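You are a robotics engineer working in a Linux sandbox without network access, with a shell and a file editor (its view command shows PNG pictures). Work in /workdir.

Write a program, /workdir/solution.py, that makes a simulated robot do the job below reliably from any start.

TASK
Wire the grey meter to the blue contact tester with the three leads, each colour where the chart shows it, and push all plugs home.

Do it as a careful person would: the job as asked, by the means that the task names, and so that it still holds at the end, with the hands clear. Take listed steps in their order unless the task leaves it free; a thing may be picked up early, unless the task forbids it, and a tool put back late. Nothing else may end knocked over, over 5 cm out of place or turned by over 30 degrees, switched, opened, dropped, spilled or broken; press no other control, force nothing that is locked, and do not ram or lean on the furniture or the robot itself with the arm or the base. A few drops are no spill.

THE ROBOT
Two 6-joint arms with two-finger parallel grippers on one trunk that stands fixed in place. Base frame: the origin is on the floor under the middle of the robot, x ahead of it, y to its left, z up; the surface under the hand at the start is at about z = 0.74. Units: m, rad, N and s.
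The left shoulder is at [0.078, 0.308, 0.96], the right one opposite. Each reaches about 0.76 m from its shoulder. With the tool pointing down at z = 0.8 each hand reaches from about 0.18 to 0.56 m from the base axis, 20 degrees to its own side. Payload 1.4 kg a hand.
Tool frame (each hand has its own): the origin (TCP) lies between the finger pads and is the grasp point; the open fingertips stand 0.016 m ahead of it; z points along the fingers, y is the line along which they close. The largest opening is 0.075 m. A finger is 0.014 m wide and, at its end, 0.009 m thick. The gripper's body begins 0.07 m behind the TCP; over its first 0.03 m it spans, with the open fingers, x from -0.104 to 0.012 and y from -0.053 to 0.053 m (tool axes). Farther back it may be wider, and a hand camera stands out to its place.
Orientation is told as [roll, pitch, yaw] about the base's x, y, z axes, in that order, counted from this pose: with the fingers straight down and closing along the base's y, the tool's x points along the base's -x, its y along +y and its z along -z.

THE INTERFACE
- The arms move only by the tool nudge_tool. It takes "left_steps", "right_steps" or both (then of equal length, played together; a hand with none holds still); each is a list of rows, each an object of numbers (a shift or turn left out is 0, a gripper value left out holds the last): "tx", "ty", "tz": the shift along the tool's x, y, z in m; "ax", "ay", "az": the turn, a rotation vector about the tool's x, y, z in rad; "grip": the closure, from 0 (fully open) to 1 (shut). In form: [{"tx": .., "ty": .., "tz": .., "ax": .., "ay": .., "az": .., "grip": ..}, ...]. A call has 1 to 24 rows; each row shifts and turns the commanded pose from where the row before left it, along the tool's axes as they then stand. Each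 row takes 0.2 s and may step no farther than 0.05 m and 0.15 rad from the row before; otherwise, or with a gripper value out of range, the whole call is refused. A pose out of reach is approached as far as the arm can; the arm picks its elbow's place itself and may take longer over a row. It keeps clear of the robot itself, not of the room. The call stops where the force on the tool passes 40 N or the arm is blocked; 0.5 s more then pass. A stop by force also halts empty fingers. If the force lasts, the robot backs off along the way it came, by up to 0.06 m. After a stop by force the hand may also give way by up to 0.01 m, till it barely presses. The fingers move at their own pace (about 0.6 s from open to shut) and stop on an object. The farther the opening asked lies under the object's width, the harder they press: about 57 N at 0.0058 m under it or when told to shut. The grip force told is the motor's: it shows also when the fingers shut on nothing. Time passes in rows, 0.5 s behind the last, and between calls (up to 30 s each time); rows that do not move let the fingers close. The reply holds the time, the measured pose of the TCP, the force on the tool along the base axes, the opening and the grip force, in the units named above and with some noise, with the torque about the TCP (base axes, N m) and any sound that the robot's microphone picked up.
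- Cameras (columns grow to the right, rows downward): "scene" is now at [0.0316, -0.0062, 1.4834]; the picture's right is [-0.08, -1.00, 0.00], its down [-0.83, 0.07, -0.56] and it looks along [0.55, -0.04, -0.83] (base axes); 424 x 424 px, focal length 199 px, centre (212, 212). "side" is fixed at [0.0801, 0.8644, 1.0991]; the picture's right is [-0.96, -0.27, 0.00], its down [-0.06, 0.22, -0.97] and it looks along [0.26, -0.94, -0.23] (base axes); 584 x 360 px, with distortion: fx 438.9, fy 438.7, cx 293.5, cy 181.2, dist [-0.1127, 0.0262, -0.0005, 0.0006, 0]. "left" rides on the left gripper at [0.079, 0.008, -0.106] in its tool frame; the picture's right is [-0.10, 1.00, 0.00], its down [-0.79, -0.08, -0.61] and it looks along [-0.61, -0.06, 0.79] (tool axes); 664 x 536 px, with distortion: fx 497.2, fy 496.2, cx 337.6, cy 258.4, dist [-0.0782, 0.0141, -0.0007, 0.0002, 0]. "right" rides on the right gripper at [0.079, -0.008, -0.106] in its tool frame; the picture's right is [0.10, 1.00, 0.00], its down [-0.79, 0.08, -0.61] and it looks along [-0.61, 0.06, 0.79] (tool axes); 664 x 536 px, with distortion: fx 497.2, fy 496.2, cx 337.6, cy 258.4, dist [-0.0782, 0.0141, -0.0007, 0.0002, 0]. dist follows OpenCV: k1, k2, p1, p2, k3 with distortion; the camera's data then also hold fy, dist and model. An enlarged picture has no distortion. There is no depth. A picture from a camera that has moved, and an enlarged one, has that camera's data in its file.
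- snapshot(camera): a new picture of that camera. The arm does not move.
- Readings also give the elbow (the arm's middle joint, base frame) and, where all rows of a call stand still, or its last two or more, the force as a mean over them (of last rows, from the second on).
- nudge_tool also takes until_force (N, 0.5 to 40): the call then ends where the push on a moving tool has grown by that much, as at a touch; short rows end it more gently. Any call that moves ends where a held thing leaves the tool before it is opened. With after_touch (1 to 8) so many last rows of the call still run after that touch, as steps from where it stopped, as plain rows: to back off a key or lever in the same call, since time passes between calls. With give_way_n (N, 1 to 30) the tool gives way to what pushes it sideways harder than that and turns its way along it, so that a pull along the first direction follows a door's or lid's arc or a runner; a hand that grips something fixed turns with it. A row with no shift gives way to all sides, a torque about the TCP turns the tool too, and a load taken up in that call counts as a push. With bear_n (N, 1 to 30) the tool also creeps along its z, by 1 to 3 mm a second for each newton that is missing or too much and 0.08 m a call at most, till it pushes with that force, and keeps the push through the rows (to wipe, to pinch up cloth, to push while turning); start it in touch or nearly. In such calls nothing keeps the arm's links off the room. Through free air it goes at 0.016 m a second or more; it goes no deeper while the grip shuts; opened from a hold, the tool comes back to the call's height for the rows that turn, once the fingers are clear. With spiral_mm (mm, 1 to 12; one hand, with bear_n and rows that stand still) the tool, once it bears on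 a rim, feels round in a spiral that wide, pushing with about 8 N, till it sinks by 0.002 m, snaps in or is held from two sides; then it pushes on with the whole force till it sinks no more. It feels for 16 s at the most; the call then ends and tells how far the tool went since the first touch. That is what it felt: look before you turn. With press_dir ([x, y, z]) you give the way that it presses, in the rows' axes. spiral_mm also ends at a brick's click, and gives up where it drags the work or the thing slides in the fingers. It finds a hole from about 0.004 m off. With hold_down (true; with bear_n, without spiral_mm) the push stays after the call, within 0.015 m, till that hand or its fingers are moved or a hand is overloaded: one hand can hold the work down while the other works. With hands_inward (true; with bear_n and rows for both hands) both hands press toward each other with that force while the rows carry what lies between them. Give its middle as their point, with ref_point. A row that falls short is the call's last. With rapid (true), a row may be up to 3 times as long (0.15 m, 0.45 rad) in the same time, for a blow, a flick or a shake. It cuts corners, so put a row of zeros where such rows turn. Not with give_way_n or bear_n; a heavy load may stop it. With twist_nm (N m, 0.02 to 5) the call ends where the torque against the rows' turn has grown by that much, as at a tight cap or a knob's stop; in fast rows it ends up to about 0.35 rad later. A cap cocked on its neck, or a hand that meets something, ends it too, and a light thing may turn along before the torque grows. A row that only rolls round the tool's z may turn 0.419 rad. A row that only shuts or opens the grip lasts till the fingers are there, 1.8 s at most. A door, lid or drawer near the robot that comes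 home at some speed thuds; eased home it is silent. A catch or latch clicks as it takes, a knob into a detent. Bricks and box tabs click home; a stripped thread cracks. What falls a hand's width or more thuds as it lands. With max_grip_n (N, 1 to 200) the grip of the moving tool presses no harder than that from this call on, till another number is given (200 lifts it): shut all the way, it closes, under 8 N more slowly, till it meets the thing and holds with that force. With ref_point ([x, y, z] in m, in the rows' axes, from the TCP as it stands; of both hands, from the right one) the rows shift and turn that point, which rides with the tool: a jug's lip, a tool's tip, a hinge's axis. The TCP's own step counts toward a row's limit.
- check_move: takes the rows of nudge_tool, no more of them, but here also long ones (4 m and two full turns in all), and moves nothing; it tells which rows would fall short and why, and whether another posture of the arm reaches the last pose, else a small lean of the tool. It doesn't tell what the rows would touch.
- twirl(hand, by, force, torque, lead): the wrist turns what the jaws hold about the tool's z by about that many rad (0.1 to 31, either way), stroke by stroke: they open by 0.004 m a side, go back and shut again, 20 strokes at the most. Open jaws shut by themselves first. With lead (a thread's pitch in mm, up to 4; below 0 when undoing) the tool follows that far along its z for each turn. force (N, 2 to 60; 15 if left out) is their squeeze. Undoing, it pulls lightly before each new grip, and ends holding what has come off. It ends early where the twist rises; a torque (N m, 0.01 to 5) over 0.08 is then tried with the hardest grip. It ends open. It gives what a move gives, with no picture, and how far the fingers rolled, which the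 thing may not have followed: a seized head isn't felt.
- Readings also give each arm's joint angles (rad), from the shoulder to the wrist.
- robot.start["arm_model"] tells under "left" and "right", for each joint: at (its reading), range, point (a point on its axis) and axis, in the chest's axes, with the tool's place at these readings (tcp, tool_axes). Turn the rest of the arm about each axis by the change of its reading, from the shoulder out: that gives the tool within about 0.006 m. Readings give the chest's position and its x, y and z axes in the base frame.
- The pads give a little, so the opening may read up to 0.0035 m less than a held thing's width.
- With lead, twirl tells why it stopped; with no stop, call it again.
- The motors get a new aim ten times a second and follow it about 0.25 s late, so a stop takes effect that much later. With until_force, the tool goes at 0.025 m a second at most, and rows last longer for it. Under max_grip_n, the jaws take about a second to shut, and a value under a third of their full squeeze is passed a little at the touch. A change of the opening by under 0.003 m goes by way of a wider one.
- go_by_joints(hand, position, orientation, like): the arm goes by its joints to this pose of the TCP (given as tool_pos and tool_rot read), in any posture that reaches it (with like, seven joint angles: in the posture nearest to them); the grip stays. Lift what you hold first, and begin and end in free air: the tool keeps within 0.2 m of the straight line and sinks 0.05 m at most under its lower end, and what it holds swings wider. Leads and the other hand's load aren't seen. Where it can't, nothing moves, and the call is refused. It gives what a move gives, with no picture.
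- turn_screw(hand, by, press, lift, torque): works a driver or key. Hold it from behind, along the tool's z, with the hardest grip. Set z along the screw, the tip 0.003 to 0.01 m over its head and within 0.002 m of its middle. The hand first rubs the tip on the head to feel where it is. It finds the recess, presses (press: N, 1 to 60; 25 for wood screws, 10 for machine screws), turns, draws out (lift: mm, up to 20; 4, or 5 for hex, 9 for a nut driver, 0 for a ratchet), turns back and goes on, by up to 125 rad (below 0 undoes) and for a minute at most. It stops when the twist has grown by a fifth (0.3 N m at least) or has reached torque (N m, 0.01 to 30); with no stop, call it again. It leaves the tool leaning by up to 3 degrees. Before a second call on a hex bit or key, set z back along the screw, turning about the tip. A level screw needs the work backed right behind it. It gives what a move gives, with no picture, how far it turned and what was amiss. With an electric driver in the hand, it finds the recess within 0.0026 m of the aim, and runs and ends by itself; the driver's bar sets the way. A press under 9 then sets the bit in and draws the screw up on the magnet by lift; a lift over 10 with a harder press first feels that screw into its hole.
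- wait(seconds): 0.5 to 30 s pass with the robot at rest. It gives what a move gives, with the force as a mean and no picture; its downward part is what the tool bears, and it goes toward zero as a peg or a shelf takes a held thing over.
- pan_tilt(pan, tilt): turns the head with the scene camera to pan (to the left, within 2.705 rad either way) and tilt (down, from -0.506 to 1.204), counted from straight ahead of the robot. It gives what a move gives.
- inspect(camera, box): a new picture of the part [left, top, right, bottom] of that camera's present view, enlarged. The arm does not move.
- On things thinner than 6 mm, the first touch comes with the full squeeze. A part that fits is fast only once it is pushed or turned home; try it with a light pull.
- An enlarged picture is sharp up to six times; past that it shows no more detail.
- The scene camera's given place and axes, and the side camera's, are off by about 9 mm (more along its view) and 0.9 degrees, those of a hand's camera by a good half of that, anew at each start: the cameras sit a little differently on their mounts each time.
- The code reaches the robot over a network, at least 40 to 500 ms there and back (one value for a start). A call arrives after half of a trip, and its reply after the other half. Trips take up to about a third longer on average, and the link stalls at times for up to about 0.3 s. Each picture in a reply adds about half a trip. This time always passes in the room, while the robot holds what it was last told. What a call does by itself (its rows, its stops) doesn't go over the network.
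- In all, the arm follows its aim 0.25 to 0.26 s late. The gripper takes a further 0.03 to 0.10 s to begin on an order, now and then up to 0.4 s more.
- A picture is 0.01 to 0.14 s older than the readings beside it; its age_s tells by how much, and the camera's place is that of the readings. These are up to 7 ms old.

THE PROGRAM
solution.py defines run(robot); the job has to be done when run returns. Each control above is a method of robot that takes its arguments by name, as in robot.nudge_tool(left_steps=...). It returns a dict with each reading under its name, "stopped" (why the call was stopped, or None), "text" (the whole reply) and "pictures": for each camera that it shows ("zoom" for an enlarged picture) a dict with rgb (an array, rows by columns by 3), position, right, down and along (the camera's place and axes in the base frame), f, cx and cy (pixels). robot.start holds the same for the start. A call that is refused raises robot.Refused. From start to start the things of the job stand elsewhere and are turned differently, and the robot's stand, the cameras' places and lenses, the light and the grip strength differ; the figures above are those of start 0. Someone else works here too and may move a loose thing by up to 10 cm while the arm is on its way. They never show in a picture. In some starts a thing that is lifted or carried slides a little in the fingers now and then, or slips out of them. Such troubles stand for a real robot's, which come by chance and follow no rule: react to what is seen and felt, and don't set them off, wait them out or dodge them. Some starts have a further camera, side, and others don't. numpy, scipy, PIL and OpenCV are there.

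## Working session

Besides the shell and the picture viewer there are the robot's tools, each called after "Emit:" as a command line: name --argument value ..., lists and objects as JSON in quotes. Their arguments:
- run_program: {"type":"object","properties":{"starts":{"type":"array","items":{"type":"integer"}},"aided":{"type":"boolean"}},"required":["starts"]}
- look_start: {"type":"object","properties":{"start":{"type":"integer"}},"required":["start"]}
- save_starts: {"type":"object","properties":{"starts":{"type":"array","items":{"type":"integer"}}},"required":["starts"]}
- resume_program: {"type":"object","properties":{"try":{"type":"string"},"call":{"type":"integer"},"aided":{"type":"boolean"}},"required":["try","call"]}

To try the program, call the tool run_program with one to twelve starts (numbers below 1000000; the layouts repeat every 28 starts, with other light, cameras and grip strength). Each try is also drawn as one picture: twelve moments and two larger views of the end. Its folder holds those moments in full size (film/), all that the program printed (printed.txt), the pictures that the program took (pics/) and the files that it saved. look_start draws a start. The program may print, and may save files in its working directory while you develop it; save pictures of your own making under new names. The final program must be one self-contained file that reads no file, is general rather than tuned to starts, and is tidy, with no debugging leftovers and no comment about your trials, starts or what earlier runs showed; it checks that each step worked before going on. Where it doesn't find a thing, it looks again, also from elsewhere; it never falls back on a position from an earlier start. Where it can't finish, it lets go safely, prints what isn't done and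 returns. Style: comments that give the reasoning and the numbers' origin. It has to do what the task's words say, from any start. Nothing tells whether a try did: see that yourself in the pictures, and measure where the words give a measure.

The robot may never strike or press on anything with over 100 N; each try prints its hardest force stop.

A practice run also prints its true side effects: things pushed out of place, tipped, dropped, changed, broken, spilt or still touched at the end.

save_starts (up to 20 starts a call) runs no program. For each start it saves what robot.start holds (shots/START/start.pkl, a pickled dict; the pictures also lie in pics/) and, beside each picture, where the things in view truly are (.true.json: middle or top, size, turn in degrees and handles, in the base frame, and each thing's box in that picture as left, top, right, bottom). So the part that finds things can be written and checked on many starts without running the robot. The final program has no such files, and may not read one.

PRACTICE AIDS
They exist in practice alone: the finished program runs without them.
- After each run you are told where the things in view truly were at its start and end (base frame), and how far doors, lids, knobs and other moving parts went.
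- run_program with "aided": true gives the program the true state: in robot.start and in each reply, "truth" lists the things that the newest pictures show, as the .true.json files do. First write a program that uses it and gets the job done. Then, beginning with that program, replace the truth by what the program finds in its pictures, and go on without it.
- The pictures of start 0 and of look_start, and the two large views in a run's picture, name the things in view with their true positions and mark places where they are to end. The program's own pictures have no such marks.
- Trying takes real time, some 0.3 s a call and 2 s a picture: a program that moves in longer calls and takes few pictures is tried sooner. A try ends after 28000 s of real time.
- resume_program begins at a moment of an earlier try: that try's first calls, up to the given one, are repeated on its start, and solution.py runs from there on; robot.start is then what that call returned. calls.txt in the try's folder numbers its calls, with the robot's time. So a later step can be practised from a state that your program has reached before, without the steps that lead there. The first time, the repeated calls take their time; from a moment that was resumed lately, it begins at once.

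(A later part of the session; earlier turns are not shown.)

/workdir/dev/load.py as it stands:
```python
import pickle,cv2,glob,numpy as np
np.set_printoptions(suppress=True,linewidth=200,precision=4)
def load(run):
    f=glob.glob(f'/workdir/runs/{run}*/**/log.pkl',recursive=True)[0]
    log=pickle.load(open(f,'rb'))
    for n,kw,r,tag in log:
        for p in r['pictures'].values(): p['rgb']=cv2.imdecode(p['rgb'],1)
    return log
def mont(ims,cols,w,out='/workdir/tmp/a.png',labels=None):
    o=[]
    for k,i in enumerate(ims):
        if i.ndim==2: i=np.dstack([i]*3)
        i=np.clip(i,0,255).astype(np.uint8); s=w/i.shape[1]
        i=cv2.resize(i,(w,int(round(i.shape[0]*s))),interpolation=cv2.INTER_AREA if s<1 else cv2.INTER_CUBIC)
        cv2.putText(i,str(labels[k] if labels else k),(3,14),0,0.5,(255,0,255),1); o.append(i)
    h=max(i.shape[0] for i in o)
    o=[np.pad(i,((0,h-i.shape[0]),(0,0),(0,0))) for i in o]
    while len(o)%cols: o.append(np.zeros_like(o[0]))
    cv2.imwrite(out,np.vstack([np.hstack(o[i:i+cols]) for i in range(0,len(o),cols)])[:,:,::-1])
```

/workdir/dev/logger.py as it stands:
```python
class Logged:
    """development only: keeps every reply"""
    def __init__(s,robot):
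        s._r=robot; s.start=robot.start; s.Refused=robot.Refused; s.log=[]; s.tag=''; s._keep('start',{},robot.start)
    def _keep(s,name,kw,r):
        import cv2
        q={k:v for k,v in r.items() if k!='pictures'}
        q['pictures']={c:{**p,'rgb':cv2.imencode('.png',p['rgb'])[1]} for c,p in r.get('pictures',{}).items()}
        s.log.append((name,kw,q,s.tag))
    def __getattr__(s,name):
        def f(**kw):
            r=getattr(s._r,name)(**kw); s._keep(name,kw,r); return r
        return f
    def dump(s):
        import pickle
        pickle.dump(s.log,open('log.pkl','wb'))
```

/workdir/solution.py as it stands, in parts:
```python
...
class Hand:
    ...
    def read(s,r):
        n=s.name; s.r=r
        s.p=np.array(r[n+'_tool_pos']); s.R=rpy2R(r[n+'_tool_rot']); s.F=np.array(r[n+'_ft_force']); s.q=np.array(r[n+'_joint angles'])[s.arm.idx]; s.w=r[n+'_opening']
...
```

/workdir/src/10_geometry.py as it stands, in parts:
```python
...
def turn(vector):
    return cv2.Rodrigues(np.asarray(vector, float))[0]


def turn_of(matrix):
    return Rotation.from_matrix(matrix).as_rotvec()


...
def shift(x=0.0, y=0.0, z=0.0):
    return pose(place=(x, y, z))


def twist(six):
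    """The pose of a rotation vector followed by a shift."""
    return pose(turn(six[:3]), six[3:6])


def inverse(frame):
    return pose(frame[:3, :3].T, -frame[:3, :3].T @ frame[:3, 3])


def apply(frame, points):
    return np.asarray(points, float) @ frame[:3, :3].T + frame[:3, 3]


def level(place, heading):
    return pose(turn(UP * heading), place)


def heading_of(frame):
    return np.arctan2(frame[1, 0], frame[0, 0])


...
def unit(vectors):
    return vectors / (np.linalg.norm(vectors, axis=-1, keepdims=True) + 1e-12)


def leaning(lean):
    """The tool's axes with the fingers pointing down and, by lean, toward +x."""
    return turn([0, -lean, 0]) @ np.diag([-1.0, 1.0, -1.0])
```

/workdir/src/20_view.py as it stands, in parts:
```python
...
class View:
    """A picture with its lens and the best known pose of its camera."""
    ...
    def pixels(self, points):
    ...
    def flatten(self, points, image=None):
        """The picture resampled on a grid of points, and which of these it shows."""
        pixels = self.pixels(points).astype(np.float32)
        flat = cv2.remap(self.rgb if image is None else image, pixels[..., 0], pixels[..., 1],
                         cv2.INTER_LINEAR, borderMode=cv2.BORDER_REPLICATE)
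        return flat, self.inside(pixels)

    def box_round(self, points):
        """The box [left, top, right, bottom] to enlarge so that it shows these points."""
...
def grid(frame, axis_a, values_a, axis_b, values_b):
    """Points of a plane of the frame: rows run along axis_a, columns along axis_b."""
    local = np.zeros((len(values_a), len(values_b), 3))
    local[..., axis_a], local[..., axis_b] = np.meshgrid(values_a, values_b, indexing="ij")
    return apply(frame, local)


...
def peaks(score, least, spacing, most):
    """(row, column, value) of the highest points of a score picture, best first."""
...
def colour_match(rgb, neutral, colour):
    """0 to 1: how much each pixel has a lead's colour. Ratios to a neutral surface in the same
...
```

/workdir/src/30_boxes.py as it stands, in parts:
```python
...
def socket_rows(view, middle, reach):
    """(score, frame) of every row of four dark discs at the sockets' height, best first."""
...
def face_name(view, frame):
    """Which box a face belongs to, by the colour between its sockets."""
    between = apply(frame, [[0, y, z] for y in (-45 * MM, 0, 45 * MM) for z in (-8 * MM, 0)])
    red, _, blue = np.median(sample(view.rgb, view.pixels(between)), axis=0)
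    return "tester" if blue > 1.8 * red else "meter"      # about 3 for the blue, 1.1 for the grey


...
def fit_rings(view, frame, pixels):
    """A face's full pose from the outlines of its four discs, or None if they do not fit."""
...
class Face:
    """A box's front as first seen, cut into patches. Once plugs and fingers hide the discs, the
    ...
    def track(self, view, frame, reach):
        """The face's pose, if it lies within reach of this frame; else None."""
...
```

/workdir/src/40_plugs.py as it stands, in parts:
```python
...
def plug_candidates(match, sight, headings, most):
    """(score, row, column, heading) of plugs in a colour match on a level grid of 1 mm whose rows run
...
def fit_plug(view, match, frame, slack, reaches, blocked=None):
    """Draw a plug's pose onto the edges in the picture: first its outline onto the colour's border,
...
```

View /workdir/tmp/a.png

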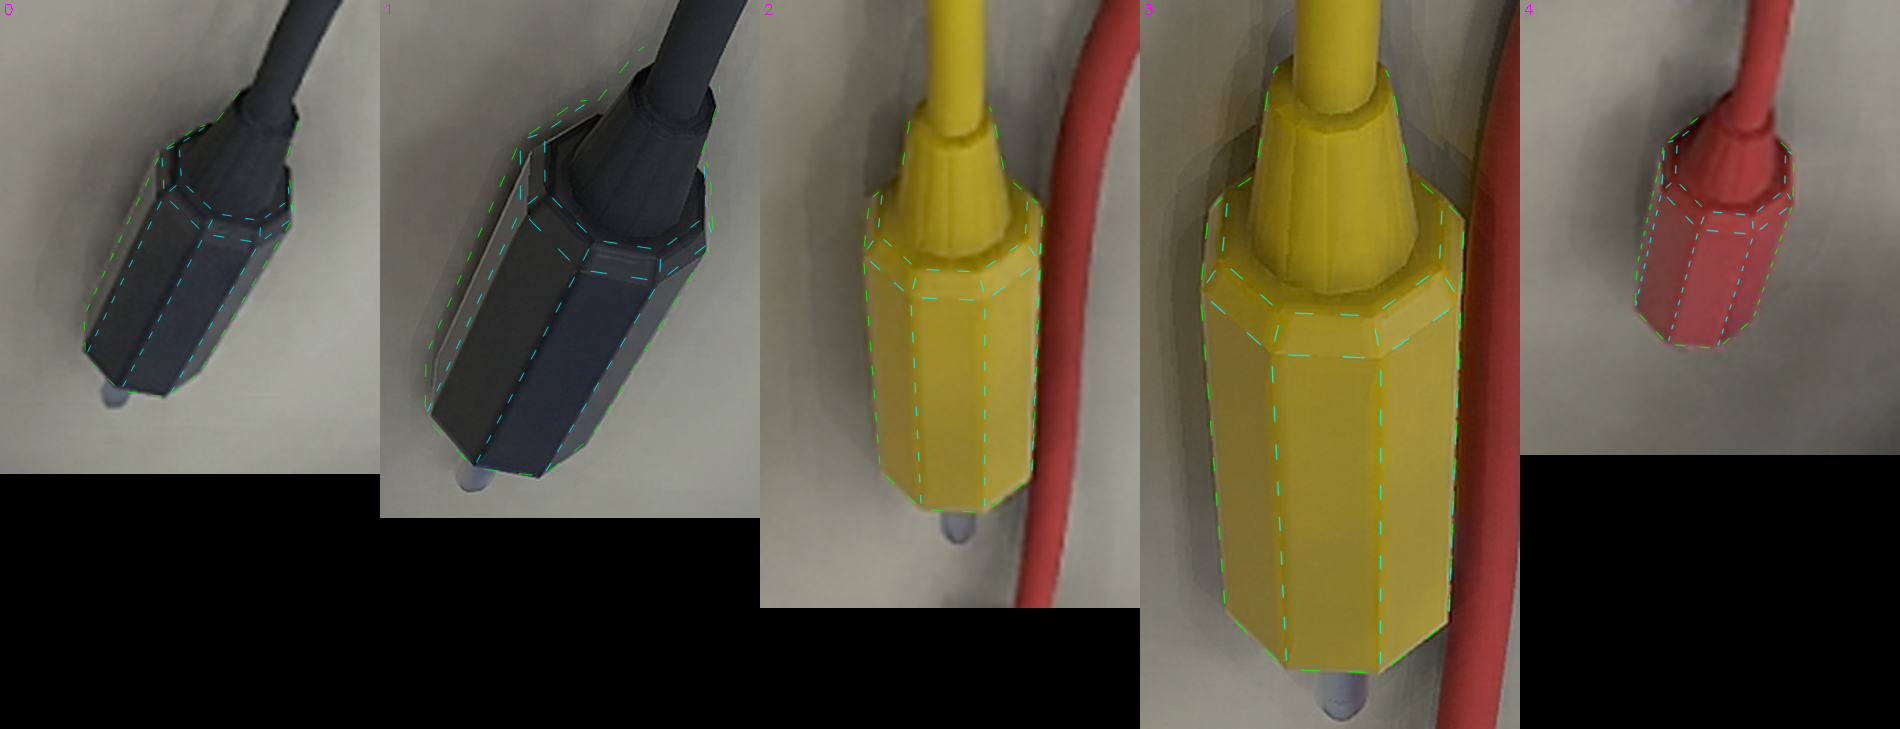

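```bash
cd /workdir; cat > src/50_arm.py <<'E'
# ---------------------------------------------------------------- the arms

WIDEST = 75 * MM
# The corner of a fingertip on the camera's side, in the tool frame, and how far its highest point in
# a picture lies outside the pad. With a leaning tool this corner is the hand's lowest point.
TIP, TIP_OUTSIDE = np.array([6.5, 0, 14.5]) * MM, 1.8 * MM


class Chain:
    """An arm's joints, from robot.start["arm_model"], to tell which poses it can take."""

    JOINTS = [0, 1, 3, 4, 5, 6]       # the third of the seven readings belongs to no joint

    def __init__(self, start, side):
        model = start["arm_model"][side]
        chest = pose(np.array(start["chest axes"]).T, start["chest position"])
        self.at, self.limits, points, axes = (np.array(model[key])[self.JOINTS]
                                              for key in ("at", "range", "point", "axis"))
        self.points, self.axes = apply(chest, points), unit(axes @ chest[:3, :3].T)
        self.tool = chest @ pose(Rotation.from_matrix(np.array(model["tool_axes"]).T).as_matrix(),
                                 model["tcp"])

    def forward(self, angles):
        frame, points, axes = np.eye(4), [], []
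        for point, axis, angle in zip(self.points, self.axes, angles - self.at):
            points.append(apply(frame, point))
            axes.append(frame[:3, :3] @ axis)
            rotation = turn(axis * angle)
            frame = frame @ pose(rotation, point - rotation @ point)
        return frame @ self.tool, np.array(points), np.array(axes)

    def solve(self, target):
        """Joint angles for a pose and the least room (rad) to a joint's end; below 0 if out of reach."""
        angles = self.at.copy()
        for _ in range(30):
            tool, points, axes = self.forward(angles)
            miss = np.r_[target[:3, 3] - tool[:3, 3], 0.3 * turn_of(target[:3, :3] @ tool[:3, :3].T)]
            if np.linalg.norm(miss) < 0.3 * MM:
                return angles, np.min(np.abs(self.limits - angles[:, None]))
            slopes = np.r_[np.cross(axes, tool[:3, 3] - points).T, 0.3 * axes.T]
            step = slopes.T @ np.linalg.solve(slopes @ slopes.T + 1e-4 * np.eye(6), miss)
            angles = np.clip(angles + step * min(1, 0.5 / np.abs(step).max()), *self.limits.T)
        return angles, -1.0


class Hand:
    """One arm. Poses that go in and out are true ones, as far as pictures have corrected the motors'
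    readings (tilt, sag) and the camera's place on the gripper (mount)."""

    def __init__(self, robot, side):
        self.robot, self.side = robot, side
        self.chain = Chain(robot.start, side)
        self.tilt, self.sag = np.eye(3), 0.0
        self.note(robot.start)
        self.aim = self.read
        self.mount = inverse(self.read) @ View(robot.start["pictures"][side]).frame

    def note(self, reply):
        self.reply = reply
        rotation = Rotation.from_euler("xyz", reply[self.side + "_tool_rot"]).as_matrix()
        self.read = pose(rotation @ leaning(0), reply[self.side + "_tool_pos"])
        self.opening = reply[self.side + "_opening"]
        self.force = np.array(reply.get(self.side + "_mean force", reply[self.side + "_ft_force"]))

    @property
    def pose(self):
        return pose(self.tilt @ self.read[:3, :3], self.read[:3, 3] - UP * self.sag)

    def as_read(self, true):
        return pose(self.tilt.T @ true[:3, :3], true[:3, 3] + UP * self.sag)

    def rows(self, aims, step):
        """Rows that lead from the present aim through these aims, in straight legs."""
        rows, start = [], self.aim
        for aim in aims:
            swing, way = turn_of(start[:3, :3].T @ aim[:3, :3]), aim[:3, 3] - start[:3, 3]
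            count = int(max(np.linalg.norm(way) / step, np.linalg.norm(swing) / min(5 * step, 0.14))) + 1
            for i in range(count):
                along = (start[:3, :3] @ turn(swing * i / count)).T @ way
                rows.append(dict(zip(("tx", "ty", "tz", "ax", "ay", "az"),
                                     map(float, np.r_[along, swing] / count))))
            start = aim
        return rows

    def send(self, rows, **options):
        """Play rows. False if the robot cut them short; its aim is then where the tool stands."""
        for first in range(0, len(rows), 24):
            self.note(self.robot.nudge_tool(**{self.side + "_steps": rows[first:first + 24]}, **options))
            if self.reply["stopped"] or "short" in self.reply["text"]:
                self.aim = self.read
                return False
        return True

    def move(self, *poses, step=30 * MM, **options):
        aims = [self.as_read(true) for true in poses]
        done = self.send(self.rows(aims, step), **options)
        if done:
            self.aim = aims[-1]
        return done

    def nudge(self, way, step=5 * MM, **options):
        """Shift the aim along the base axes, keeping whatever lead it has on the tool."""
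        aim = shift(*way) @ self.aim
        done = self.send(self.rows([aim], step), **options)
        if done:
            self.aim = aim
        return done

    def settle(self, target, within):
        """Joint friction leaves the tool about a millimetre off its aim: work that off."""
        self.move(target, step=10 * MM)
        for _ in range(6):
            miss = target[:3, 3] - self.pose[:3, 3]
            if np.linalg.norm(miss) < within:
                break
            self.nudge(0.7 * miss)

    def grip(self, opening):
        self.send([{"grip": float(1 - opening / WIDEST)}])

    def look(self, at=None):
        """A picture of the hand's camera; enlarged to the points at, if these are given."""
        frame = self.pose @ self.mount
        if at is None:
            return View(self.robot.snapshot(camera=self.side)["pictures"][self.side], frame)
        box = View(self.robot.start["pictures"][self.side], frame).box_round(at)
        return View(self.robot.inspect(camera=self.side, box=box)["pictures"]["zoom"], frame)

    def tips_seen(self, view):
        """Where the picture puts the middle between the fingertips, in the tool frame; None if they do
        not stand out. The fingers are dark wedges that point to the top of the picture."""
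        light = view.rgb.max(2)
        y, x = np.mgrid[-14:15, -14:15]
        wedge, clear = (y > 2) & (np.abs(x) < 2 + y / 6), (np.hypot(x, y) > 5) & (y < np.abs(x) - 9)
        score = np.log(cv2.erode(cv2.blur(light, (3, 3)), clear.astype(np.uint8)) + 5) \
            - np.log(cv2.dilate(cv2.blur(light, (3, 3)), wedge.astype(np.uint8)) + 5)
        half, tips = self.opening / 2 + TIP_OUTSIDE, []
        for u, v in view.pixels(apply(self.pose, TIP + [[0, -half, 0], [0, half, 0]])).astype(int):
            found = peaks(score[v - 55:v + 56, u - 55:u + 56], 0.25, 1, 1)     # 55 px are 15 mm
            if not found:
                return None
            u, v = u + found[0][1] - 55, v + found[0][0] - 55
            fine = cv2.resize(light[v - 10:v + 11, u - 8:u + 9], None, fx=4, fy=4,
                              interpolation=cv2.INTER_CUBIC)
            rows, columns = np.nonzero(fine < (np.median(fine[:16]) + np.percentile(fine, 5)) / 2)
            if len(rows) == 0:
                return None
            top = [columns[rows < rows.min() + 5].mean() + 0.5, rows.min()]
            tips.append(np.array(top) / 4 - 0.5 + [u - 8, v - 10])
        rays = view.rays(tips) @ self.pose[:3, :3]
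        rays /= np.linalg.norm(rays[:, [0, 2]], axis=1, keepdims=True)
        left, right = self.mount[:3, 3] + rays * 2 * half / (rays[1, 1] - rays[0, 1])
        return (left + right) / 2 if np.abs(right - left)[[0, 2]].max() < 1.5 * MM else None


E
cat > dev/e3.py <<'E'
def run(robot):
    np.set_printoptions(suppress=True,linewidth=200,precision=1)
    robot=Logged(robot)
    try: main(robot)
    finally: robot.dump()
def eul(T): return (T[:3,3]*1000).round(1),Rotation.from_matrix(T[:3,:3]).as_euler('xyz',degrees=True).round(1)
def main(robot):
    L=Hand(robot,'left'); H=Hand(robot,'right')
    def show(tag):
        t=[x for x in H.reply['truth'] if x['name']=='red plug' and x['centre'][1]<0]+[x for x in H.reply['truth'] if 'blue' in x['name']]
        extra=[l for l in H.reply['text'].split('\n') if not l.startswith(('left','right_tool','right_ft','right_wr','right_op','right_j','right_e','right j','chest','head','t:','right_gr','right_mean'))]
        print(tag,H.pose[:3,3]*1000,'aim',(H.aim-H.read)[:3,3]*1000,'F',H.force,'w %.1f'%(H.opening*1000),[(x['centre'],x['yaw'],x['tilt']) for x in t],extra)
    T=robot.snapshot(camera='scene')['truth']
    b=[t for t in T if 'blue' in t['name']][0]; box=level(b['centre'],(b['yaw']+90)*DEG)@shift(-.065); box[2,3]=SOCKET_Z
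    H.move(box@pose(leaning(0),[-.15,0,.1]))
    est=[]
    for w in(75,55,35):
        H.grip(w*MM); e=H.tips_seen(H.look()); print('tips',None if e is None else e*1000)
        if e is not None: est.append(e)
    H.mount=shift(*(TIP-np.median(est,0)))@H.mount
    H.grip(28*MM)
    H.move(box@pose(leaning(35*DEG),[-.11,0,.11]))
    v=H.look(apply(box,[[0,y,z] for y in(-.125,.125) for z in(-.06,.05)]))
    rows=socket_rows(v,box[:3,3],.15); print([(r[0],eul(r[1]),face_name(v,r[1])) for r in rows])
    fr=fit_rings(v,rows[0][1],rows[0][2]); print('face',eul(fr)); face=Face(v,fr); print(len(face.spots))
    fix=box@inverse(fr); true=fix@H.pose; H.sag+=H.pose[2,3]-true[2,3]; box[:2,3]+=(H.pose-true)[:2,3]; H.tilt=fix[:3,:3]@H.tilt
    print('tilt',turn_of(H.tilt)/DEG,H.sag*1000,eul(box))
    p=[t for t in T if t['name']=='red plug' and t['centre'][1]<0][0]; plug=level(p['centre'],(p['yaw']+90)*DEG)@shift(.0135)
    G=pose(leaning(36*DEG)); G[:3,3]=np.array([-.026,0,-FLAT+.5*MM])-G[:3,:3]@TIP
    print('G',eul(G))
    H.move(shift(z=.1)@plug@G,shift(z=.035)@plug@G)
    def around(fr,m=.02): return apply(fr,[[x,y,z] for x in(-.04-m,m) for y in(-.007-m,.007+m) for z in(-.007,.007)])
    def see(fr):
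        v=H.look(around(fr)); span=np.arange(-50,50)*MM; pts=grid(shift(*fr[:2,3],TABLE+FLAT),0,span,1,span); flat,shown=v.flatten(pts)
        m=colour_match(v.rgb,np.median(flat[shown],0),'red'); fm=v.flatten(pts,m)[0]*shown
        a,r,cc,h=plug_candidates(fm,fr[:3,3]-v.frame[:3,3],heading_of(fr)+np.arange(-30,31,10)*DEG,1)[0]
        f2,q,q2=fit_plug(v,m,level(pts[r,cc],h)@shift(BODY/2),[.3,.05,.3,.03,.03,.012],np.array([4,2.5,1.2,.7,.5,.4])*MM)
        print('plug',a,eul(f2),q,q2); return level(f2[:3,3],heading_of(f2))
    robot.tag='pick'
    plug=see(plug)
    H.settle(shift(z=.004)@plug@G,.7*MM); show('low')
    plug=see(plug)
    H.settle(plug@G,.7*MM); show('down')
    for i in range(4):
        H.nudge([0,0,-.001]); H.send([{},{},{}]); show('press')
    H.nudge([0,0,.003]); show('up')
    plug=see(plug); held=inverse(H.pose)@plug; print('held',eul(inverse(held)))
    H.grip(0); show('grip'); robot.tag='held'
    H.look(around(H.pose@held,.01))
    H.move(shift(z=.06)@H.pose,step=.01); show('lift'); H.look(around(H.pose@held,.01))
    sock=shift(y=SOCKET_Y[3]); held=inverse(G)
    H.move(box@sock@shift(-.07,0,.02)@G,box@sock@shift(-.03)@G,step=.015); show('front'); robot.tag='front'
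    L.move(box@sock@shift(-.02,.14,.05)@level([0,0,0],-80*DEG)@pose(leaning(30*DEG)))
    L.look(apply(box@sock,[[-.09,0,-.03],[.02,0,.03]]))
    for back in(.03,.02,.017):
        H.settle(box@sock@shift(-back)@G,.6*MM)
        v=H.look(); f2=face.track(v,box,12*MM); print('track',eul(inverse(box)@f2)); box=f2
        print('plug in socket frame',eul(inverse(box@sock)@H.pose@held))
    H.settle(box@sock@shift(-.017)@G,.6*MM); H.look(around(H.pose@held,.02)); L.look(apply(box@sock,[[-.09,0,-.03],[.02,0,.03]]))
    robot.tag='push'
    for i in range(22):
        H.nudge(box[:3,0]*.0015); H.send([{},{},{}]); show('in %d'%i)
        if abs(H.force[0])>22: break
    H.look(around(H.pose@held,.02)); L.look(apply(box@sock,[[-.09,0,-.03],[.02,0,.03]]))
    H.grip(22*MM); show('open'); H.move(shift(-.02,0,.05)@H.pose); show('away')
    H.look(); L.look(apply(box@sock,[[-.09,0,-.03],[.02,0,.03]]))
E
cat src/[1-5]*.py dev/logger.py dev/e3.py > solution.py
```

```text
(no output)
```

Emit:
run_program --starts '[0]' --aided true

```text
start 0: the program ran to its end; ended at 103 s after 117 calls; force stops 1, the hardest at 40 N; side effects: tl meter is still touched; picture: runs/006_start0/film.png
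truly, at the start (base frame, m): black test lead middle [0.375, 0.013, 0.743]; black plug middle [0.485, 0.2, 0.747], turned -101.0 degrees; black plug middle [0.411, -0.2, 0.747], turned -99.0 degrees; yellow test lead middle [0.283, -0.105, 0.743]; yellow plug middle [0.355, 0.152, 0.747], turned -86.0 degrees; yellow plug middle [0.417, -0.341, 0.747], turned -83.0 degrees; red test lead middle [0.356, -0.04, 0.743]; red plug middle [0.488, 0.261, 0.747], turned -88.0 degrees; red plug middle [0.493, -0.329, 0.747], turned -90.0 degrees; blue contact tester middle [0.552, -0.187, 0.789], turned -93.0 degrees; grey meter middle [0.562, 0.036, 0.798], turned -85.0 degrees
truly, at the end (base frame, m): black test lead middle [0.375, 0.013, 0.743]; black plug middle [0.485, 0.2, 0.747], turned -101.0 degrees; black plug middle [0.411, -0.2, 0.747], turned -99.0 degrees; yellow test lead middle [0.283, -0.105, 0.743]; yellow plug middle [0.355, 0.152, 0.747], turned -86.0 degrees; yellow plug middle [0.417, -0.341, 0.747], turned -83.0 degrees; red test lead middle [0.356, -0.04, 0.743]; red plug middle [0.488, 0.261, 0.747], turned -88.0 degrees; red plug middle [0.493, -0.328, 0.747], turned -89.0 degrees; blue contact tester middle [0.552, -0.187, 0.789], turned -93.0 degrees; grey meter middle [0.562, 0.036, 0.798], turned -85.0 degrees
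 far: 1, the hardest at 40 N']
in 11 [ 457.8 -246.9  796.5] aim [6.3 1.  4.9] F [-3.6  0.4  1.4] w 17.2 [([0.493, -0.328, 0.747], -89.0, 90), ([0.552, -0.187, 0.789], -93.0, 0)] ['stops so far: 1, the hardest at 40 N']
in 12 [ 457.8 -246.9  796.6] aim [7.8 0.9 4.9] F [-3.8  0.2  1.3] w 17.2 [([0.493, -0.328, 0.747], -89.0, 90), ([0.552, -0.187, 0.789], -93.0, 0)] ['stops so far: 1, the hardest at 40 N']
in 13 [ 457.8 -247.   795.4] aim [9.3 0.9 6.1] F [-4.8  0.5  2.5] w 17.2 [([0.493, -0.328, 0.747], -89.0, 90), ([0.552, -0.187, 0.789], -93.0, 0)] ['stops so far: 1, the hardest at 40 N']
in 14 [ 457.8 -247.2  795. ] aim [10.8  1.1  6.5] F [-5.3  0.3  2.6] w 17.2 [([0.493, -0.328, 0.747], -89.0, 90), ([0.552, -0.187, 0.789], -93.0, 0)] ['stops so far: 1, the hardest at 40 N']
in 15 [ 457.8 -247.5  794.9] aim [12.3  1.3  6.6] F [-6.1  0.6  2.6] w 17.2 [([0.493, -0.328, 0.747], -89.0, 90), ([0.552, -0.187, 0.789], -93.0, 0)] ['stops so far: 1, the hardest at 40 N']
in 16 [ 457.6 -248.1  792.7] aim [14.   1.8  8.8] F [-7.1  0.7  3.2] w 17.2 [([0.493, -0.328, 0.747], -89.0, 90), ([0.552, -0.187, 0.789], -93.0, 0)] ['stops so far: 1, the hardest at 40 N']
in 17 [ 457.6 -247.9  792.9] aim [15.5  1.6  8.6] F [-6.3  0.   2.3] w 17.2 [([0.493, -0.328, 0.747], -89.0, 90), ([0.552, -0.187, 0.789], -93.0, 0)] ['stops so far: 1, the hardest at 40 N']
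in 18 [ 457.7 -248.1  792.2] aim [16.9  1.7  9.3] F [-7.5  0.7  3.4] w 17.2 [([0.493, -0.328, 0.747], -89.0, 90), ([0.552, -0.187, 0.789], -93.0, 0)] ['stops so far: 1, the hardest at 40 N']
in 19 [ 457.7 -248.1  792.2] aim [18.4  1.6  9.3] F [-7.7  0.6  4. ] w 17.2 [([0.493, -0.328, 0.747], -89.0, 90), ([0.552, -0.187, 0.789], -93.0, 0)] ['stops so far: 1, the hardest at 40 N']
in 20 [ 457.6 -248.2  791.4] aim [20.   1.7 10.1] F [-8.3  1.1  3.8] w 17.2 [([0.493, -0.328, 0.747], -89.0, 90), ([0.552, -0.187, 0.789], -93.0, 0)] ['stops so far: 1, the hardest at 40 N']
in 21 [ 457.8 -248.5  790.6] aim [21.3  1.9 10.9] F [-9.6  0.5  5.1] w 17.2 [([0.493, -0.328, 0.747], -89.0, 90), ([0.552, -0.187, 0.789], -93.0, 0)] ['stops so far: 1, the hardest at 40 N']
open [ 457.6 -250.1  790.6] aim [21.5  3.5 10.9] F [-9.6 -0.8  5.3] w 22.1 [([0.493, -0.328, 0.747], -89.0, 90), ([0.552, -0.187, 0.789], -93.0, 0)] ['stops so far: 1, the hardest at 40 N']
away [ 436.2 -251.8  837.5] aim [1.4 1.7 3.1] F [ 3.1 -1.  -0.3] w 22.4 [([0.493, -0.328, 0.747], -89.0, 90), ([0.552, -0.187, 0.789], -93.0, 0)] ['stops so far: 1, the hardest at 40 N']
```

```bash
cd /workdir; head -28 runs/006*/printed.txt | sed 's/\[(\[0.49.*)\] / /; s/array//g' | cut -c1-260; python3 -c "
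import sys; sys.path.insert(0,'dev')
from load import *
log=load('006')
P=[(i,p['rgb']) for i,(n,kw,r,t) in enumerate(log) for p in r['pictures'].values()][8:]
P=P[:9]+P[11:14]
mont([p for i,p in P],4,400,labels=[i for i,p in P])
"
```

```text
solution.py:576: RuntimeWarning: invalid value encountered in log
  - np.log(cv2.dilate(cv2.blur(light, (3, 3)), wedge.astype(np.uint8)) + 5)
tips [ 7.4 -1.9  5.5]
tips [ 7.7 -1.8  5.2]
tips [ 7.6 -1.7  5.3]
[(0.6530389785766602, (([ 493.8, -177.8,  785. ]), ([ 0.,  0., -8.])), 'tester'), (0.28931379318237305, (([ 500.8, -133.6,  785. ]), ([ 0. ,  0. , -9.3])), 'tester')]
face (([ 492.6, -178.8,  785.4]), ([ 2.2, -0.5, -4.7]))
90
tilt [-2.1  0.7  1.7] -0.9321609333693415 (([ 491.3, -179.5,  785. ]), ([ 0.,  0., -3.]))
G (([-29.3,   0. ,   9.4]), ([180.,  36., 180.]))
plug 0.9719791412353516 (([ 508.6, -329.7,  749.5]), ([-0.4, -0.1,  0.5])) 0.9763032116442749 0.5827480664113448
low [ 479.3 -329.7  762.8] aim [-0.8  0.3 -1.4] F [ 0.6 -0.2 -0.3] w 28.1  []
plug 0.6845375299453735 (([ 496.6, -329.1,  744.4]), ([-5.8, -1.1,  2.1])) 0.31778176167509115 0.1918946033107268
down [ 471.3 -330.3  756.2] aim [-28.6   0.2 -21.2] F [-9.1  1.6 24.6] w 28.0  []
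press [ 471.2 -330.9  756.2] aim [-28.5   0.8 -22.2] F [-9.6  1.2 26.5] w 28.0  []
press [ 470.7 -331.2  755.2] aim [-28.    1.1 -22.2] F [-11.3   2.1  28.9] w 28.0  []
press [ 469.6 -330.7  752.6] aim [-26.9   0.6 -20.6] F [-12.    1.3  29.4] w 28.0  []
press [ 469.4 -330.2  752. ] aim [-26.7   0.1 -21. ] F [-15.2   1.   32.5] w 28.0  []
up [ 470.6 -329.9  755.3] aim [-27.9  -0.2 -21.3] F [-12.3   1.8  27.7] w 28.0  []
plug 0.6787416338920593 (([ 478.5, -330.2,  745.2]), ([-0.5, -0.9,  7.4])) 0.41944979570671875 0.26160048357388116
held (([-7.8,  1.3, 10.1]), ([-179.9,   43. ,  174.9]))
grip [ 473.9 -328.9  759.5] aim [0. 0. 0.] F [-12.5   0.9  29.2] w 17.1  ['stops so far: 1, the hardest at 40 N', 'stopped in row 1 (right hand): the force on the tool passed its limit at 40 N (the readings are from after the stop); the commanded pose is now t
lift [ 471.4 -328.   816.2] aim [ 2.5 -0.9  3.3] F [ 0.2 -0.2 -0.7] w 17.2  ['stops so far: 1, the hardest at 40 N']
front [ 423.9 -246.5  791.8] aim [4.7 2.6 2.5] F [-2.  -0.2  1.6] w 17.2  ['stops so far: 1, the hardest at 40 N']
track (([ 2. , -1.3,  2.9]), ([-0.1, -0.4,  0.3]))
plug in socket frame (([-32.1,   1.4,  -3.2]), ([-0.2,  1. , -0.4]))
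track (([ 0. , -0.9,  0.3]), ([ 0.1,  0. , -0. ]))
plug in socket frame (([-20.1,   0.4,  -0. ]), ([-0.2,  0.4,  0. ]))
```

View /workdir/tmp/a.png

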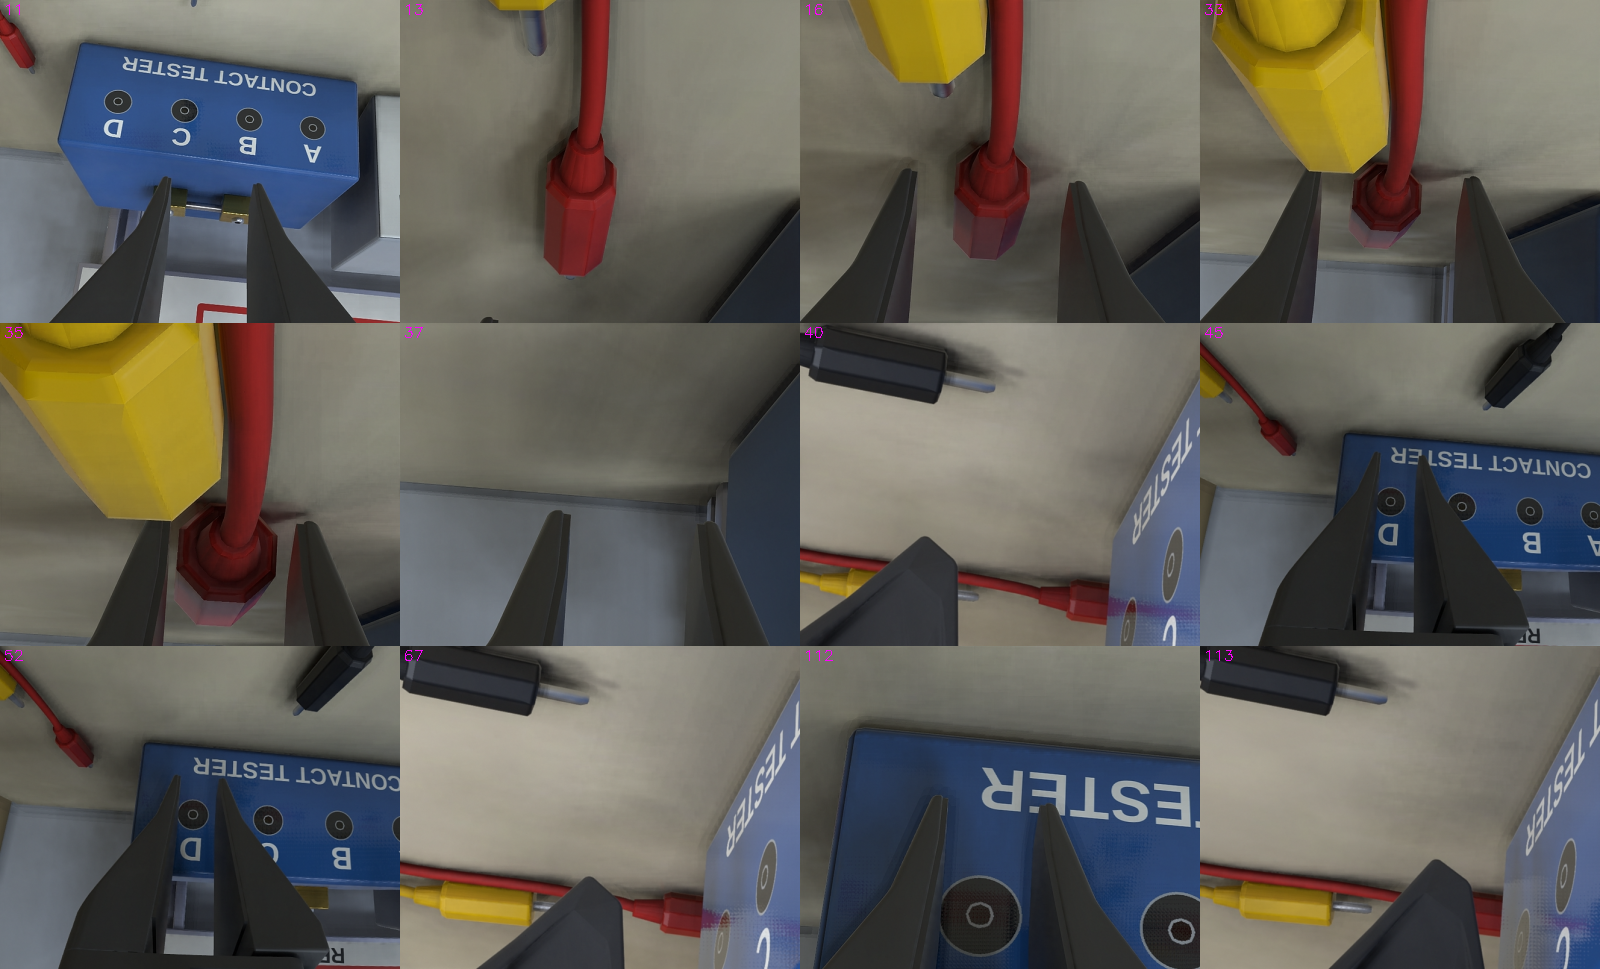

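```bash
cd /workdir; tail -n +29 runs/006*/printed.txt | head -16| sed 's/\[(\[0.49.*//; s/array//g' | cut -c1-260; grep -o "stopped in row.*" runs/006*/printed.txt; python3 -c "
import sys; sys.path.insert(0,'dev')
from load import *
log=load('006')
for i in (112,113,116,117): print(i,[ (k,log[i-1][2].get(k)) for k in ('left_tool_pos','left_ft_force')])
P=[(i,p['rgb']) for i,(n,kw,r,t) in enumerate(log) for p in r['pictures'].values()][-2:]
f=sorted(glob.glob('runs/006*/film/*.png'))
mont([p for i,p in P]+[cv2.imread(f[-2])[150:280,160:310,::-1]],3,560)
"
```

```text
track (([-0.8,  1.7, -0.1]), ([-0. , -0.1,  0.2]))
plug in socket frame (([-17.9,  -0.5,  -1.3]), ([-0.3,  0.7, -0. ]))
in 0 [ 444.9 -246.4  798.3] aim [2.7 1.2 3. ] F [-0.8 -0.  -0.1] w 17.2 
in 1 [ 446.7 -245.7  798.1] aim [2.4 0.4 3.3] F [-1.7 -0.   0.7] w 17.2 
in 2 [ 448.1 -245.9  798.5] aim [2.5 0.6 2.9] F [-1.  -0.3  0.3] w 17.2 
in 3 [ 449.3 -246.1  798.3] aim [2.8 0.7 3.1] F [-1.5  0.   0.6] w 17.2 
in 4 [ 451.4 -246.5  797.9] aim [2.2 1.  3.5] F [-1.2  0.1  0.5] w 17.2 
in 5 [ 452.6 -246.8  797.6] aim [2.5 1.3 3.8] F [-1.2  0.2  0.1] w 17.2 
in 6 [ 454.1 -247.3  798.2] aim [2.5 1.7 3.2] F [-1.3  0.1  0.3] w 17.2 
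in 7 [ 455.8 -246.6  798.7] aim [2.3 0.9 2.7] F [-1.5 -0.2  0.1] w 17.2 
in 8 [ 456.2 -246.9  798.2] aim [3.4 1.2 3.2] F [-1.6  0.2  0.7] w 17.2 
in 9 [ 457.6 -246.7  797.6] aim [3.5 0.9 3.8] F [-2.8 -0.1  0.7] w 17.2 
in 10 [ 457.6 -246.5  797.1] aim [5.  0.6 4.3] F [-2.8 -0.2  1.1] w 17.2 
in 11 [ 457.8 -246.9  796.5] aim [6.3 1.  4.9] F [-3.6  0.4  1.4] w 17.2 
in 12 [ 457.8 -246.9  796.6] aim [7.8 0.9 4.9] F [-3.8  0.2  1.3] w 17.2 
in 13 [ 457.8 -247.   795.4] aim [9.3 0.9 6.1] F [-4.8  0.5  2.5] w 17.2 
stopped in row 1 (right hand): the force on the tool passed its limit at 40 N (the readings are from after the stop); the commanded pose is now the measured one']
112 [('left_tool_pos', [0.4494, -0.0823, 0.8399]), ('left_ft_force', [-8.1, 5.6, 17.9])]
113 [('left_tool_pos', None), ('left_ft_force', None)]
116 [('left_tool_pos', [0.4493, -0.0823, 0.8399]), ('left_ft_force', [-8.1, 5.8, 18.7])]
117 [('left_tool_pos', None), ('left_ft_force', None)]
```

View /workdir/tmp/a.png

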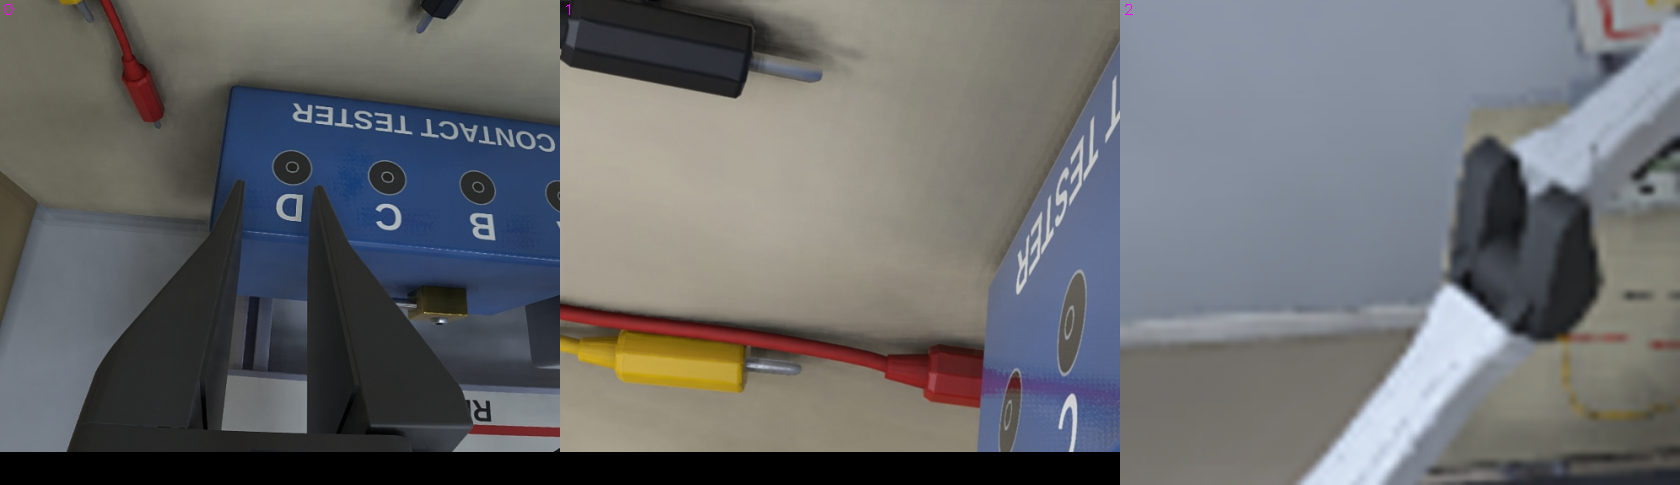

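```bash
cd /workdir; cat > tmp/k.py <<'E'
import sys,json,time; sys.path.insert(0,'dev')
from load import *
for f in ['10_geometry','20_view','30_boxes','40_plugs','50_arm']: exec(open(f'src/{f}.py').read())
log=load('006'); st=log[0][2]
class R: start=st
H=Hand(R,'right'); aim=H.read; X=[];Y=[]
for i,(n,kw,r,tag) in enumerate(log):
    if n!='nudge_tool' or 'right_steps' not in kw: continue
    for row in kw['right_steps']: aim=aim@twist([row.get(k,0) for k in('ax','ay','az','tx','ty','tz')])
    H.note(r)
    if r['stopped']: aim=H.read
    qa,_=H.chain.solve(aim); q,_=H.chain.solve(H.read); T,P,A=H.chain.forward(q)
    J=np.r_[np.cross(A,T[:3,3]-P).T,A.T]; tau=J.T@np.r_[H.force,r['right_wrist_torque']]
    X.append(q-qa);Y.append(tau)
    if np.linalg.norm(H.force)>7 and i%3==0: print(i,(q-qa).round(3),tau.round(2),H.force,r['right_wrist_torque'],np.degrees(r['right_tool_rot']).round(1),np.degrees(turn_of(H.read[:3,:3]@aim[:3,:3].T)).round(1))
X=np.array(X);Y=np.array(Y)
for j in range(6): k=np.polyfit(X[:,j],Y[:,j],1); print(j,k,np.std(Y[:,j]-np.polyval(k,X[:,j])),np.std(Y[:,j]))
print(H.chain.points, H.chain.tool)
E
python3 tmp/k.py
cat > dev/e4.py <<'E'
def run(robot):
    np.set_printoptions(suppress=True,linewidth=200,precision=1)
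    robot=Logged(robot)
    try: main(robot)
    finally: robot.dump()
def eul(T): return (T[:3,3]*1000).round(1),Rotation.from_matrix(T[:3,:3]).as_euler('xyz',degrees=True).round(1)
def main(robot):
    H=Hand(robot,'right')
    T=robot.snapshot(camera='scene')['truth']
    H.mount=shift(*(TIP-np.array([7.6,-1.8,5.3])*MM))@H.mount
    H.grip(14*MM)
    for name,y in(('blue',0.0),('grey',-.06)):
        b=[t for t in T if name in t['name']][0]; box=level(b['centre'],(b['yaw']+90)*DEG)@shift(-.065); box[2,3]=SOCKET_Z
        H.move(box@pose(leaning(35*DEG),[-.11,0,.11]))
        v=H.look(apply(box,[[0,y,z] for y in(-.125,.125) for z in(-.06,.05)]))
        rows=socket_rows(v,box[:3,3],.15)
        fr=fit_rings(v,rows[0][1],rows[0][2]); face=Face(v,fr)
        fix=box@inverse(fr); true=fix@H.pose; H.sag+=H.pose[2,3]-true[2,3]; box[:2,3]+=(H.pose-true)[:2,3]; H.tilt=fix[:3,:3]@H.tilt
        for lean,z in([(36,45),(36,30),(36,10),(36,-10),(46,10),(46,-10),(26,30),(26,10)] if name=='blue' else [(36,10),(46,10),(30,10)]):
            H.move(box@pose(leaning(lean*DEG),[-.06,y,z*MM]))
            r=H.nudge(box[:3,0]*.06,step=.004,until_force=4)
            txt=H.reply['stopped']
            H.aim=H.read
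            v=H.look(); f2=face.track(v,box,12*MM)
            print(name,lean,z,txt,H.force,'tcp in box',None if f2 is None else eul(inverse(f2)@H.pose),eul(inverse(box)@H.pose))
            if (lean,z)==(36,10): robot.inspect(camera='side',box=[160,130,300,270])
            H.move(box@pose(leaning(lean*DEG),[-.06,y,z*MM]))
    H.move(shift(z=.1)@H.pose)
E
cat src/[1-5]*.py dev/logger.py dev/e4.py > solution.py
```

```text
18 [ 0.004 -0.011 -0.005 -0.035  0.002  0.008] [-0.36 -3.2  -1.82 -0.78 -0.07  0.04] [-0.8 -0.9  8.7] [0.15, 0.08, 0.04] [  2.6 -39.6  -1.3] [-0.1 -2.9 -0.2]
21 [ 0.002 -0.018 -0.011 -0.067 -0.003  0.011] [ 0.01 -6.9  -2.43 -1.23 -0.22  0.12] [-6.6  0.7 21.2] [-0.01, 0.09, -0.08] [  2.7 -42.2  -1.4] [-0.1 -5.5 -0.3]
24 [ 0.001 -0.024 -0.012 -0.086 -0.007  0.012] [-0.03 -8.68 -2.68 -1.6  -0.29  0.2 ] [-9.5  1.  27.3] [0.0, 0.07, -0.15] [  2.8 -43.7  -1.4] [-0.  -7.  -0.1]
27 [ 0.    -0.025 -0.011 -0.086 -0.008  0.012] [ 0.26 -8.91 -2.26 -1.44 -0.28  0.21] [-11.27   2.1   28.88] [-0.17, 0.07, -0.25] [  2.9 -43.6  -1.5] [ 0.  -6.9 -0.2]
30 [ 0.002 -0.023 -0.009 -0.083 -0.009  0.012] [-0.06 -9.04 -0.99 -0.92 -0.22  0.15] [-15.7   1.5  31.6] [-0.18, 0.02, -0.2] [  2.9 -43.3  -1.4] [ 0.1 -6.6 -0.1]
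105 [ 0.001  0.003  0.007  0.061 -0.001  0.006] [ 0.6  -0.29  1.85  1.12 -0.13  0.05] [-7.55  0.73  3.42] [-0.06, -0.24, -0.08] [  1.7 -32.9  -5.5] [-0.4  4.  -0.2]
108 [ 0.002 -0.     0.013  0.067 -0.001  0.006] [ 0.57  0.58  2.73  1.54 -0.08  0.06] [-8.4  0.7  1.7] [-0.12, -0.18, -0.14] [  1.6 -32.4  -5.4] [-0.4  4.5 -0.2]
111 [ 0.001  0.001  0.011  0.075 -0.003  0.007] [ 0.65 -0.68  2.13  1.34 -0.19  0.05] [-9.57  0.53  5.1 ] [0.01, -0.34, -0.05] [  1.6 -32.   -5.4] [-0.4  5.  -0.1]
114 [-0.001  0.003  0.005  0.087  0.001  0.002] [ 0.2  -0.8   2.09  1.32 -0.13 -0.01] [-9.57 -0.83  5.35] [0.16, -0.38, 0.05] [  1.1 -31.6  -5.1] [-0.8  5.4 -0.2]
0 [22.0237  0.114 ] 0.25498213216875026 0.25968453421686427
1 [283.8219  -1.349 ] 1.261578870901633 2.9734754477655634
2 [134.5679  -0.1494] 0.7598710573945077 1.2629707520137168
3 [16.9959  0.0964] 0.2951556028561401 0.7506051467675823
4 [23.7234 -0.0642] 0.0915167948275219 0.12340388005868493
5 [9.6097 0.0081] 0.04725000028647935 0.07013273499211194
[[ 0.06   -0.3     0.9191]
 [ 0.0795 -0.2957  0.96  ]
 [ 0.1189 -0.287   1.2209]
 [ 0.3626 -0.2332  1.2576]
 [ 0.4013 -0.2248  1.1836]
 [ 0.3627 -0.2331  1.1483]] [[-1.     -0.0011  0.001   0.3189]
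 [-0.0011  1.      0.0035 -0.2327]
 [-0.001   0.0035 -1.      1.0172]
 [ 0.      0.      0.      1.    ]]
```

Emit:
run_program --starts '[0]' --aided true

```text
start 0: the program ran to its end; ended at 65 s after 53 calls; force stops 0; side effects: none; picture: runs/007_start0/film.png
truly, at the start (base frame, m): black test lead middle [0.375, 0.013, 0.743]; black plug middle [0.485, 0.2, 0.747], turned -101.0 degrees; black plug middle [0.411, -0.2, 0.747], turned -99.0 degrees; yellow test lead middle [0.283, -0.105, 0.743]; yellow plug middle [0.355, 0.152, 0.747], turned -86.0 degrees; yellow plug middle [0.417, -0.341, 0.747], turned -83.0 degrees; red test lead middle [0.356, -0.04, 0.743]; red plug middle [0.488, 0.261, 0.747], turned -88.0 degrees; red plug middle [0.493, -0.329, 0.747], turned -90.0 degrees; blue contact tester middle [0.552, -0.187, 0.789], turned -93.0 degrees; grey meter middle [0.562, 0.036, 0.798], turned -85.0 degrees
truly, at the end (base frame, m): black test lead middle [0.375, 0.013, 0.743]; black plug middle [0.485, 0.2, 0.747], turned -101.0 degrees; black plug middle [0.411, -0.2, 0.747], turned -99.0 degrees; yellow test lead middle [0.283, -0.105, 0.743]; yellow plug middle [0.355, 0.152, 0.747], turned -86.0 degrees; yellow plug middle [0.417, -0.341, 0.747], turned -83.0 degrees; red test lead middle [0.356, -0.04, 0.743]; red plug middle [0.488, 0.261, 0.747], turned -88.0 degrees; red plug middle [0.493, -0.329, 0.747], turned -90.0 degrees; grey meter middle [0.562, 0.036, 0.798], turned -85.0 degrees; blue contact tester middle [0.552, -0.187, 0.789], turned -93.0 degrees
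manded pose now lies on the row's line, as far along as the tool got [1.7 0.2 0.1] tcp in box (array([-38.6,   1. , -14.6]), array([-179.8,   35.7,  180. ])) (array([-37.8,  -1. , -10.5]), array([-179.9,   35.8,  180. ]))
blue 46 10 stopped in row 10 (right hand): the force on the tool changed by as much as was asked; the commanded pose now lies on the row's line, as far along as the tool got [1.2 0.2 0.3] tcp in box (array([-30. ,   3.1,   6.6]), array([-179.6,   45.8, -179.9])) (array([-29.7,   1.2,  11.4]), array([ 180. ,   46. , -179.8]))
blue 46 -10 stopped in row 10 (right hand): the force on the tool changed by as much as was asked; the commanded pose now lies on the row's line, as far along as the tool got [ 0.1  1.4 -0.5] tcp in box (array([-31.2,   1.4, -17. ]), array([-179.4,   45.8,  179.9])) (array([-30.7,  -0.6, -12. ]), array([-179.8,   45.9,  180. ]))
blue 26 30 stopped in row 12 (right hand): the force on the tool changed by as much as was asked; the commanded pose now lies on the row's line, as far along as the tool got [0.8 0.6 2.6] tcp in box (array([-24.6,   1.3,  30.8]), array([179.7,  26. , 180. ])) (array([-24.8,  -1.1,  33.2]), array([179.9,  26.2, 179.9]))
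blue 26 10 stopped in row 9 (right hand): the force on the tool changed by as much as was asked; the commanded pose now lies on the row's line, as far along as the tool got [1.2 1.4 1.3] tcp in box (array([-34.7,   2.2,   5.7]), array([179.8,  26. , 180. ])) (array([-34.4,  -0. ,   8.5]), array([-180. ,   26.2,  179.9]))
grey 36 10 stopped in row 7 (right hand): the force on the tool changed by as much as was asked; the commanded pose now lies on the row's line, as far along as the tool got [ 2.1  0.2 -0.2] tcp in box (array([-40. , -60.4,   8. ]), array([179.8,  35.4, 179.6])) (array([-40.7, -59.7,  11.1]), array([ 179.9,   36. , -180. ]))
grey 46 10 stopped in row 10 (right hand): the force on the tool changed by as much as was asked; the commanded pose now lies on the row's line, as far along as the tool got [ 1.4  0.6 -1. ] tcp in box (array([-31.5, -58.7,   3.7]), array([-179.9,   45. ,  179.4])) (array([-31.8, -59.1,   7.7]), array([179.9,  45.7, 179.8]))
grey 30 10 stopped in row 7 (right hand): the force on the tool changed by as much as was asked; the commanded pose now lies on the row's line, as far along as the tool got [-0.1  0.6  1.3] tcp in box (array([-41.4, -59.4,  10.5]), array([179.3,  30. , 179.6])) (array([-41.8, -59.5,  12.7]), array([179.6,  30.5, 179.9]))
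```

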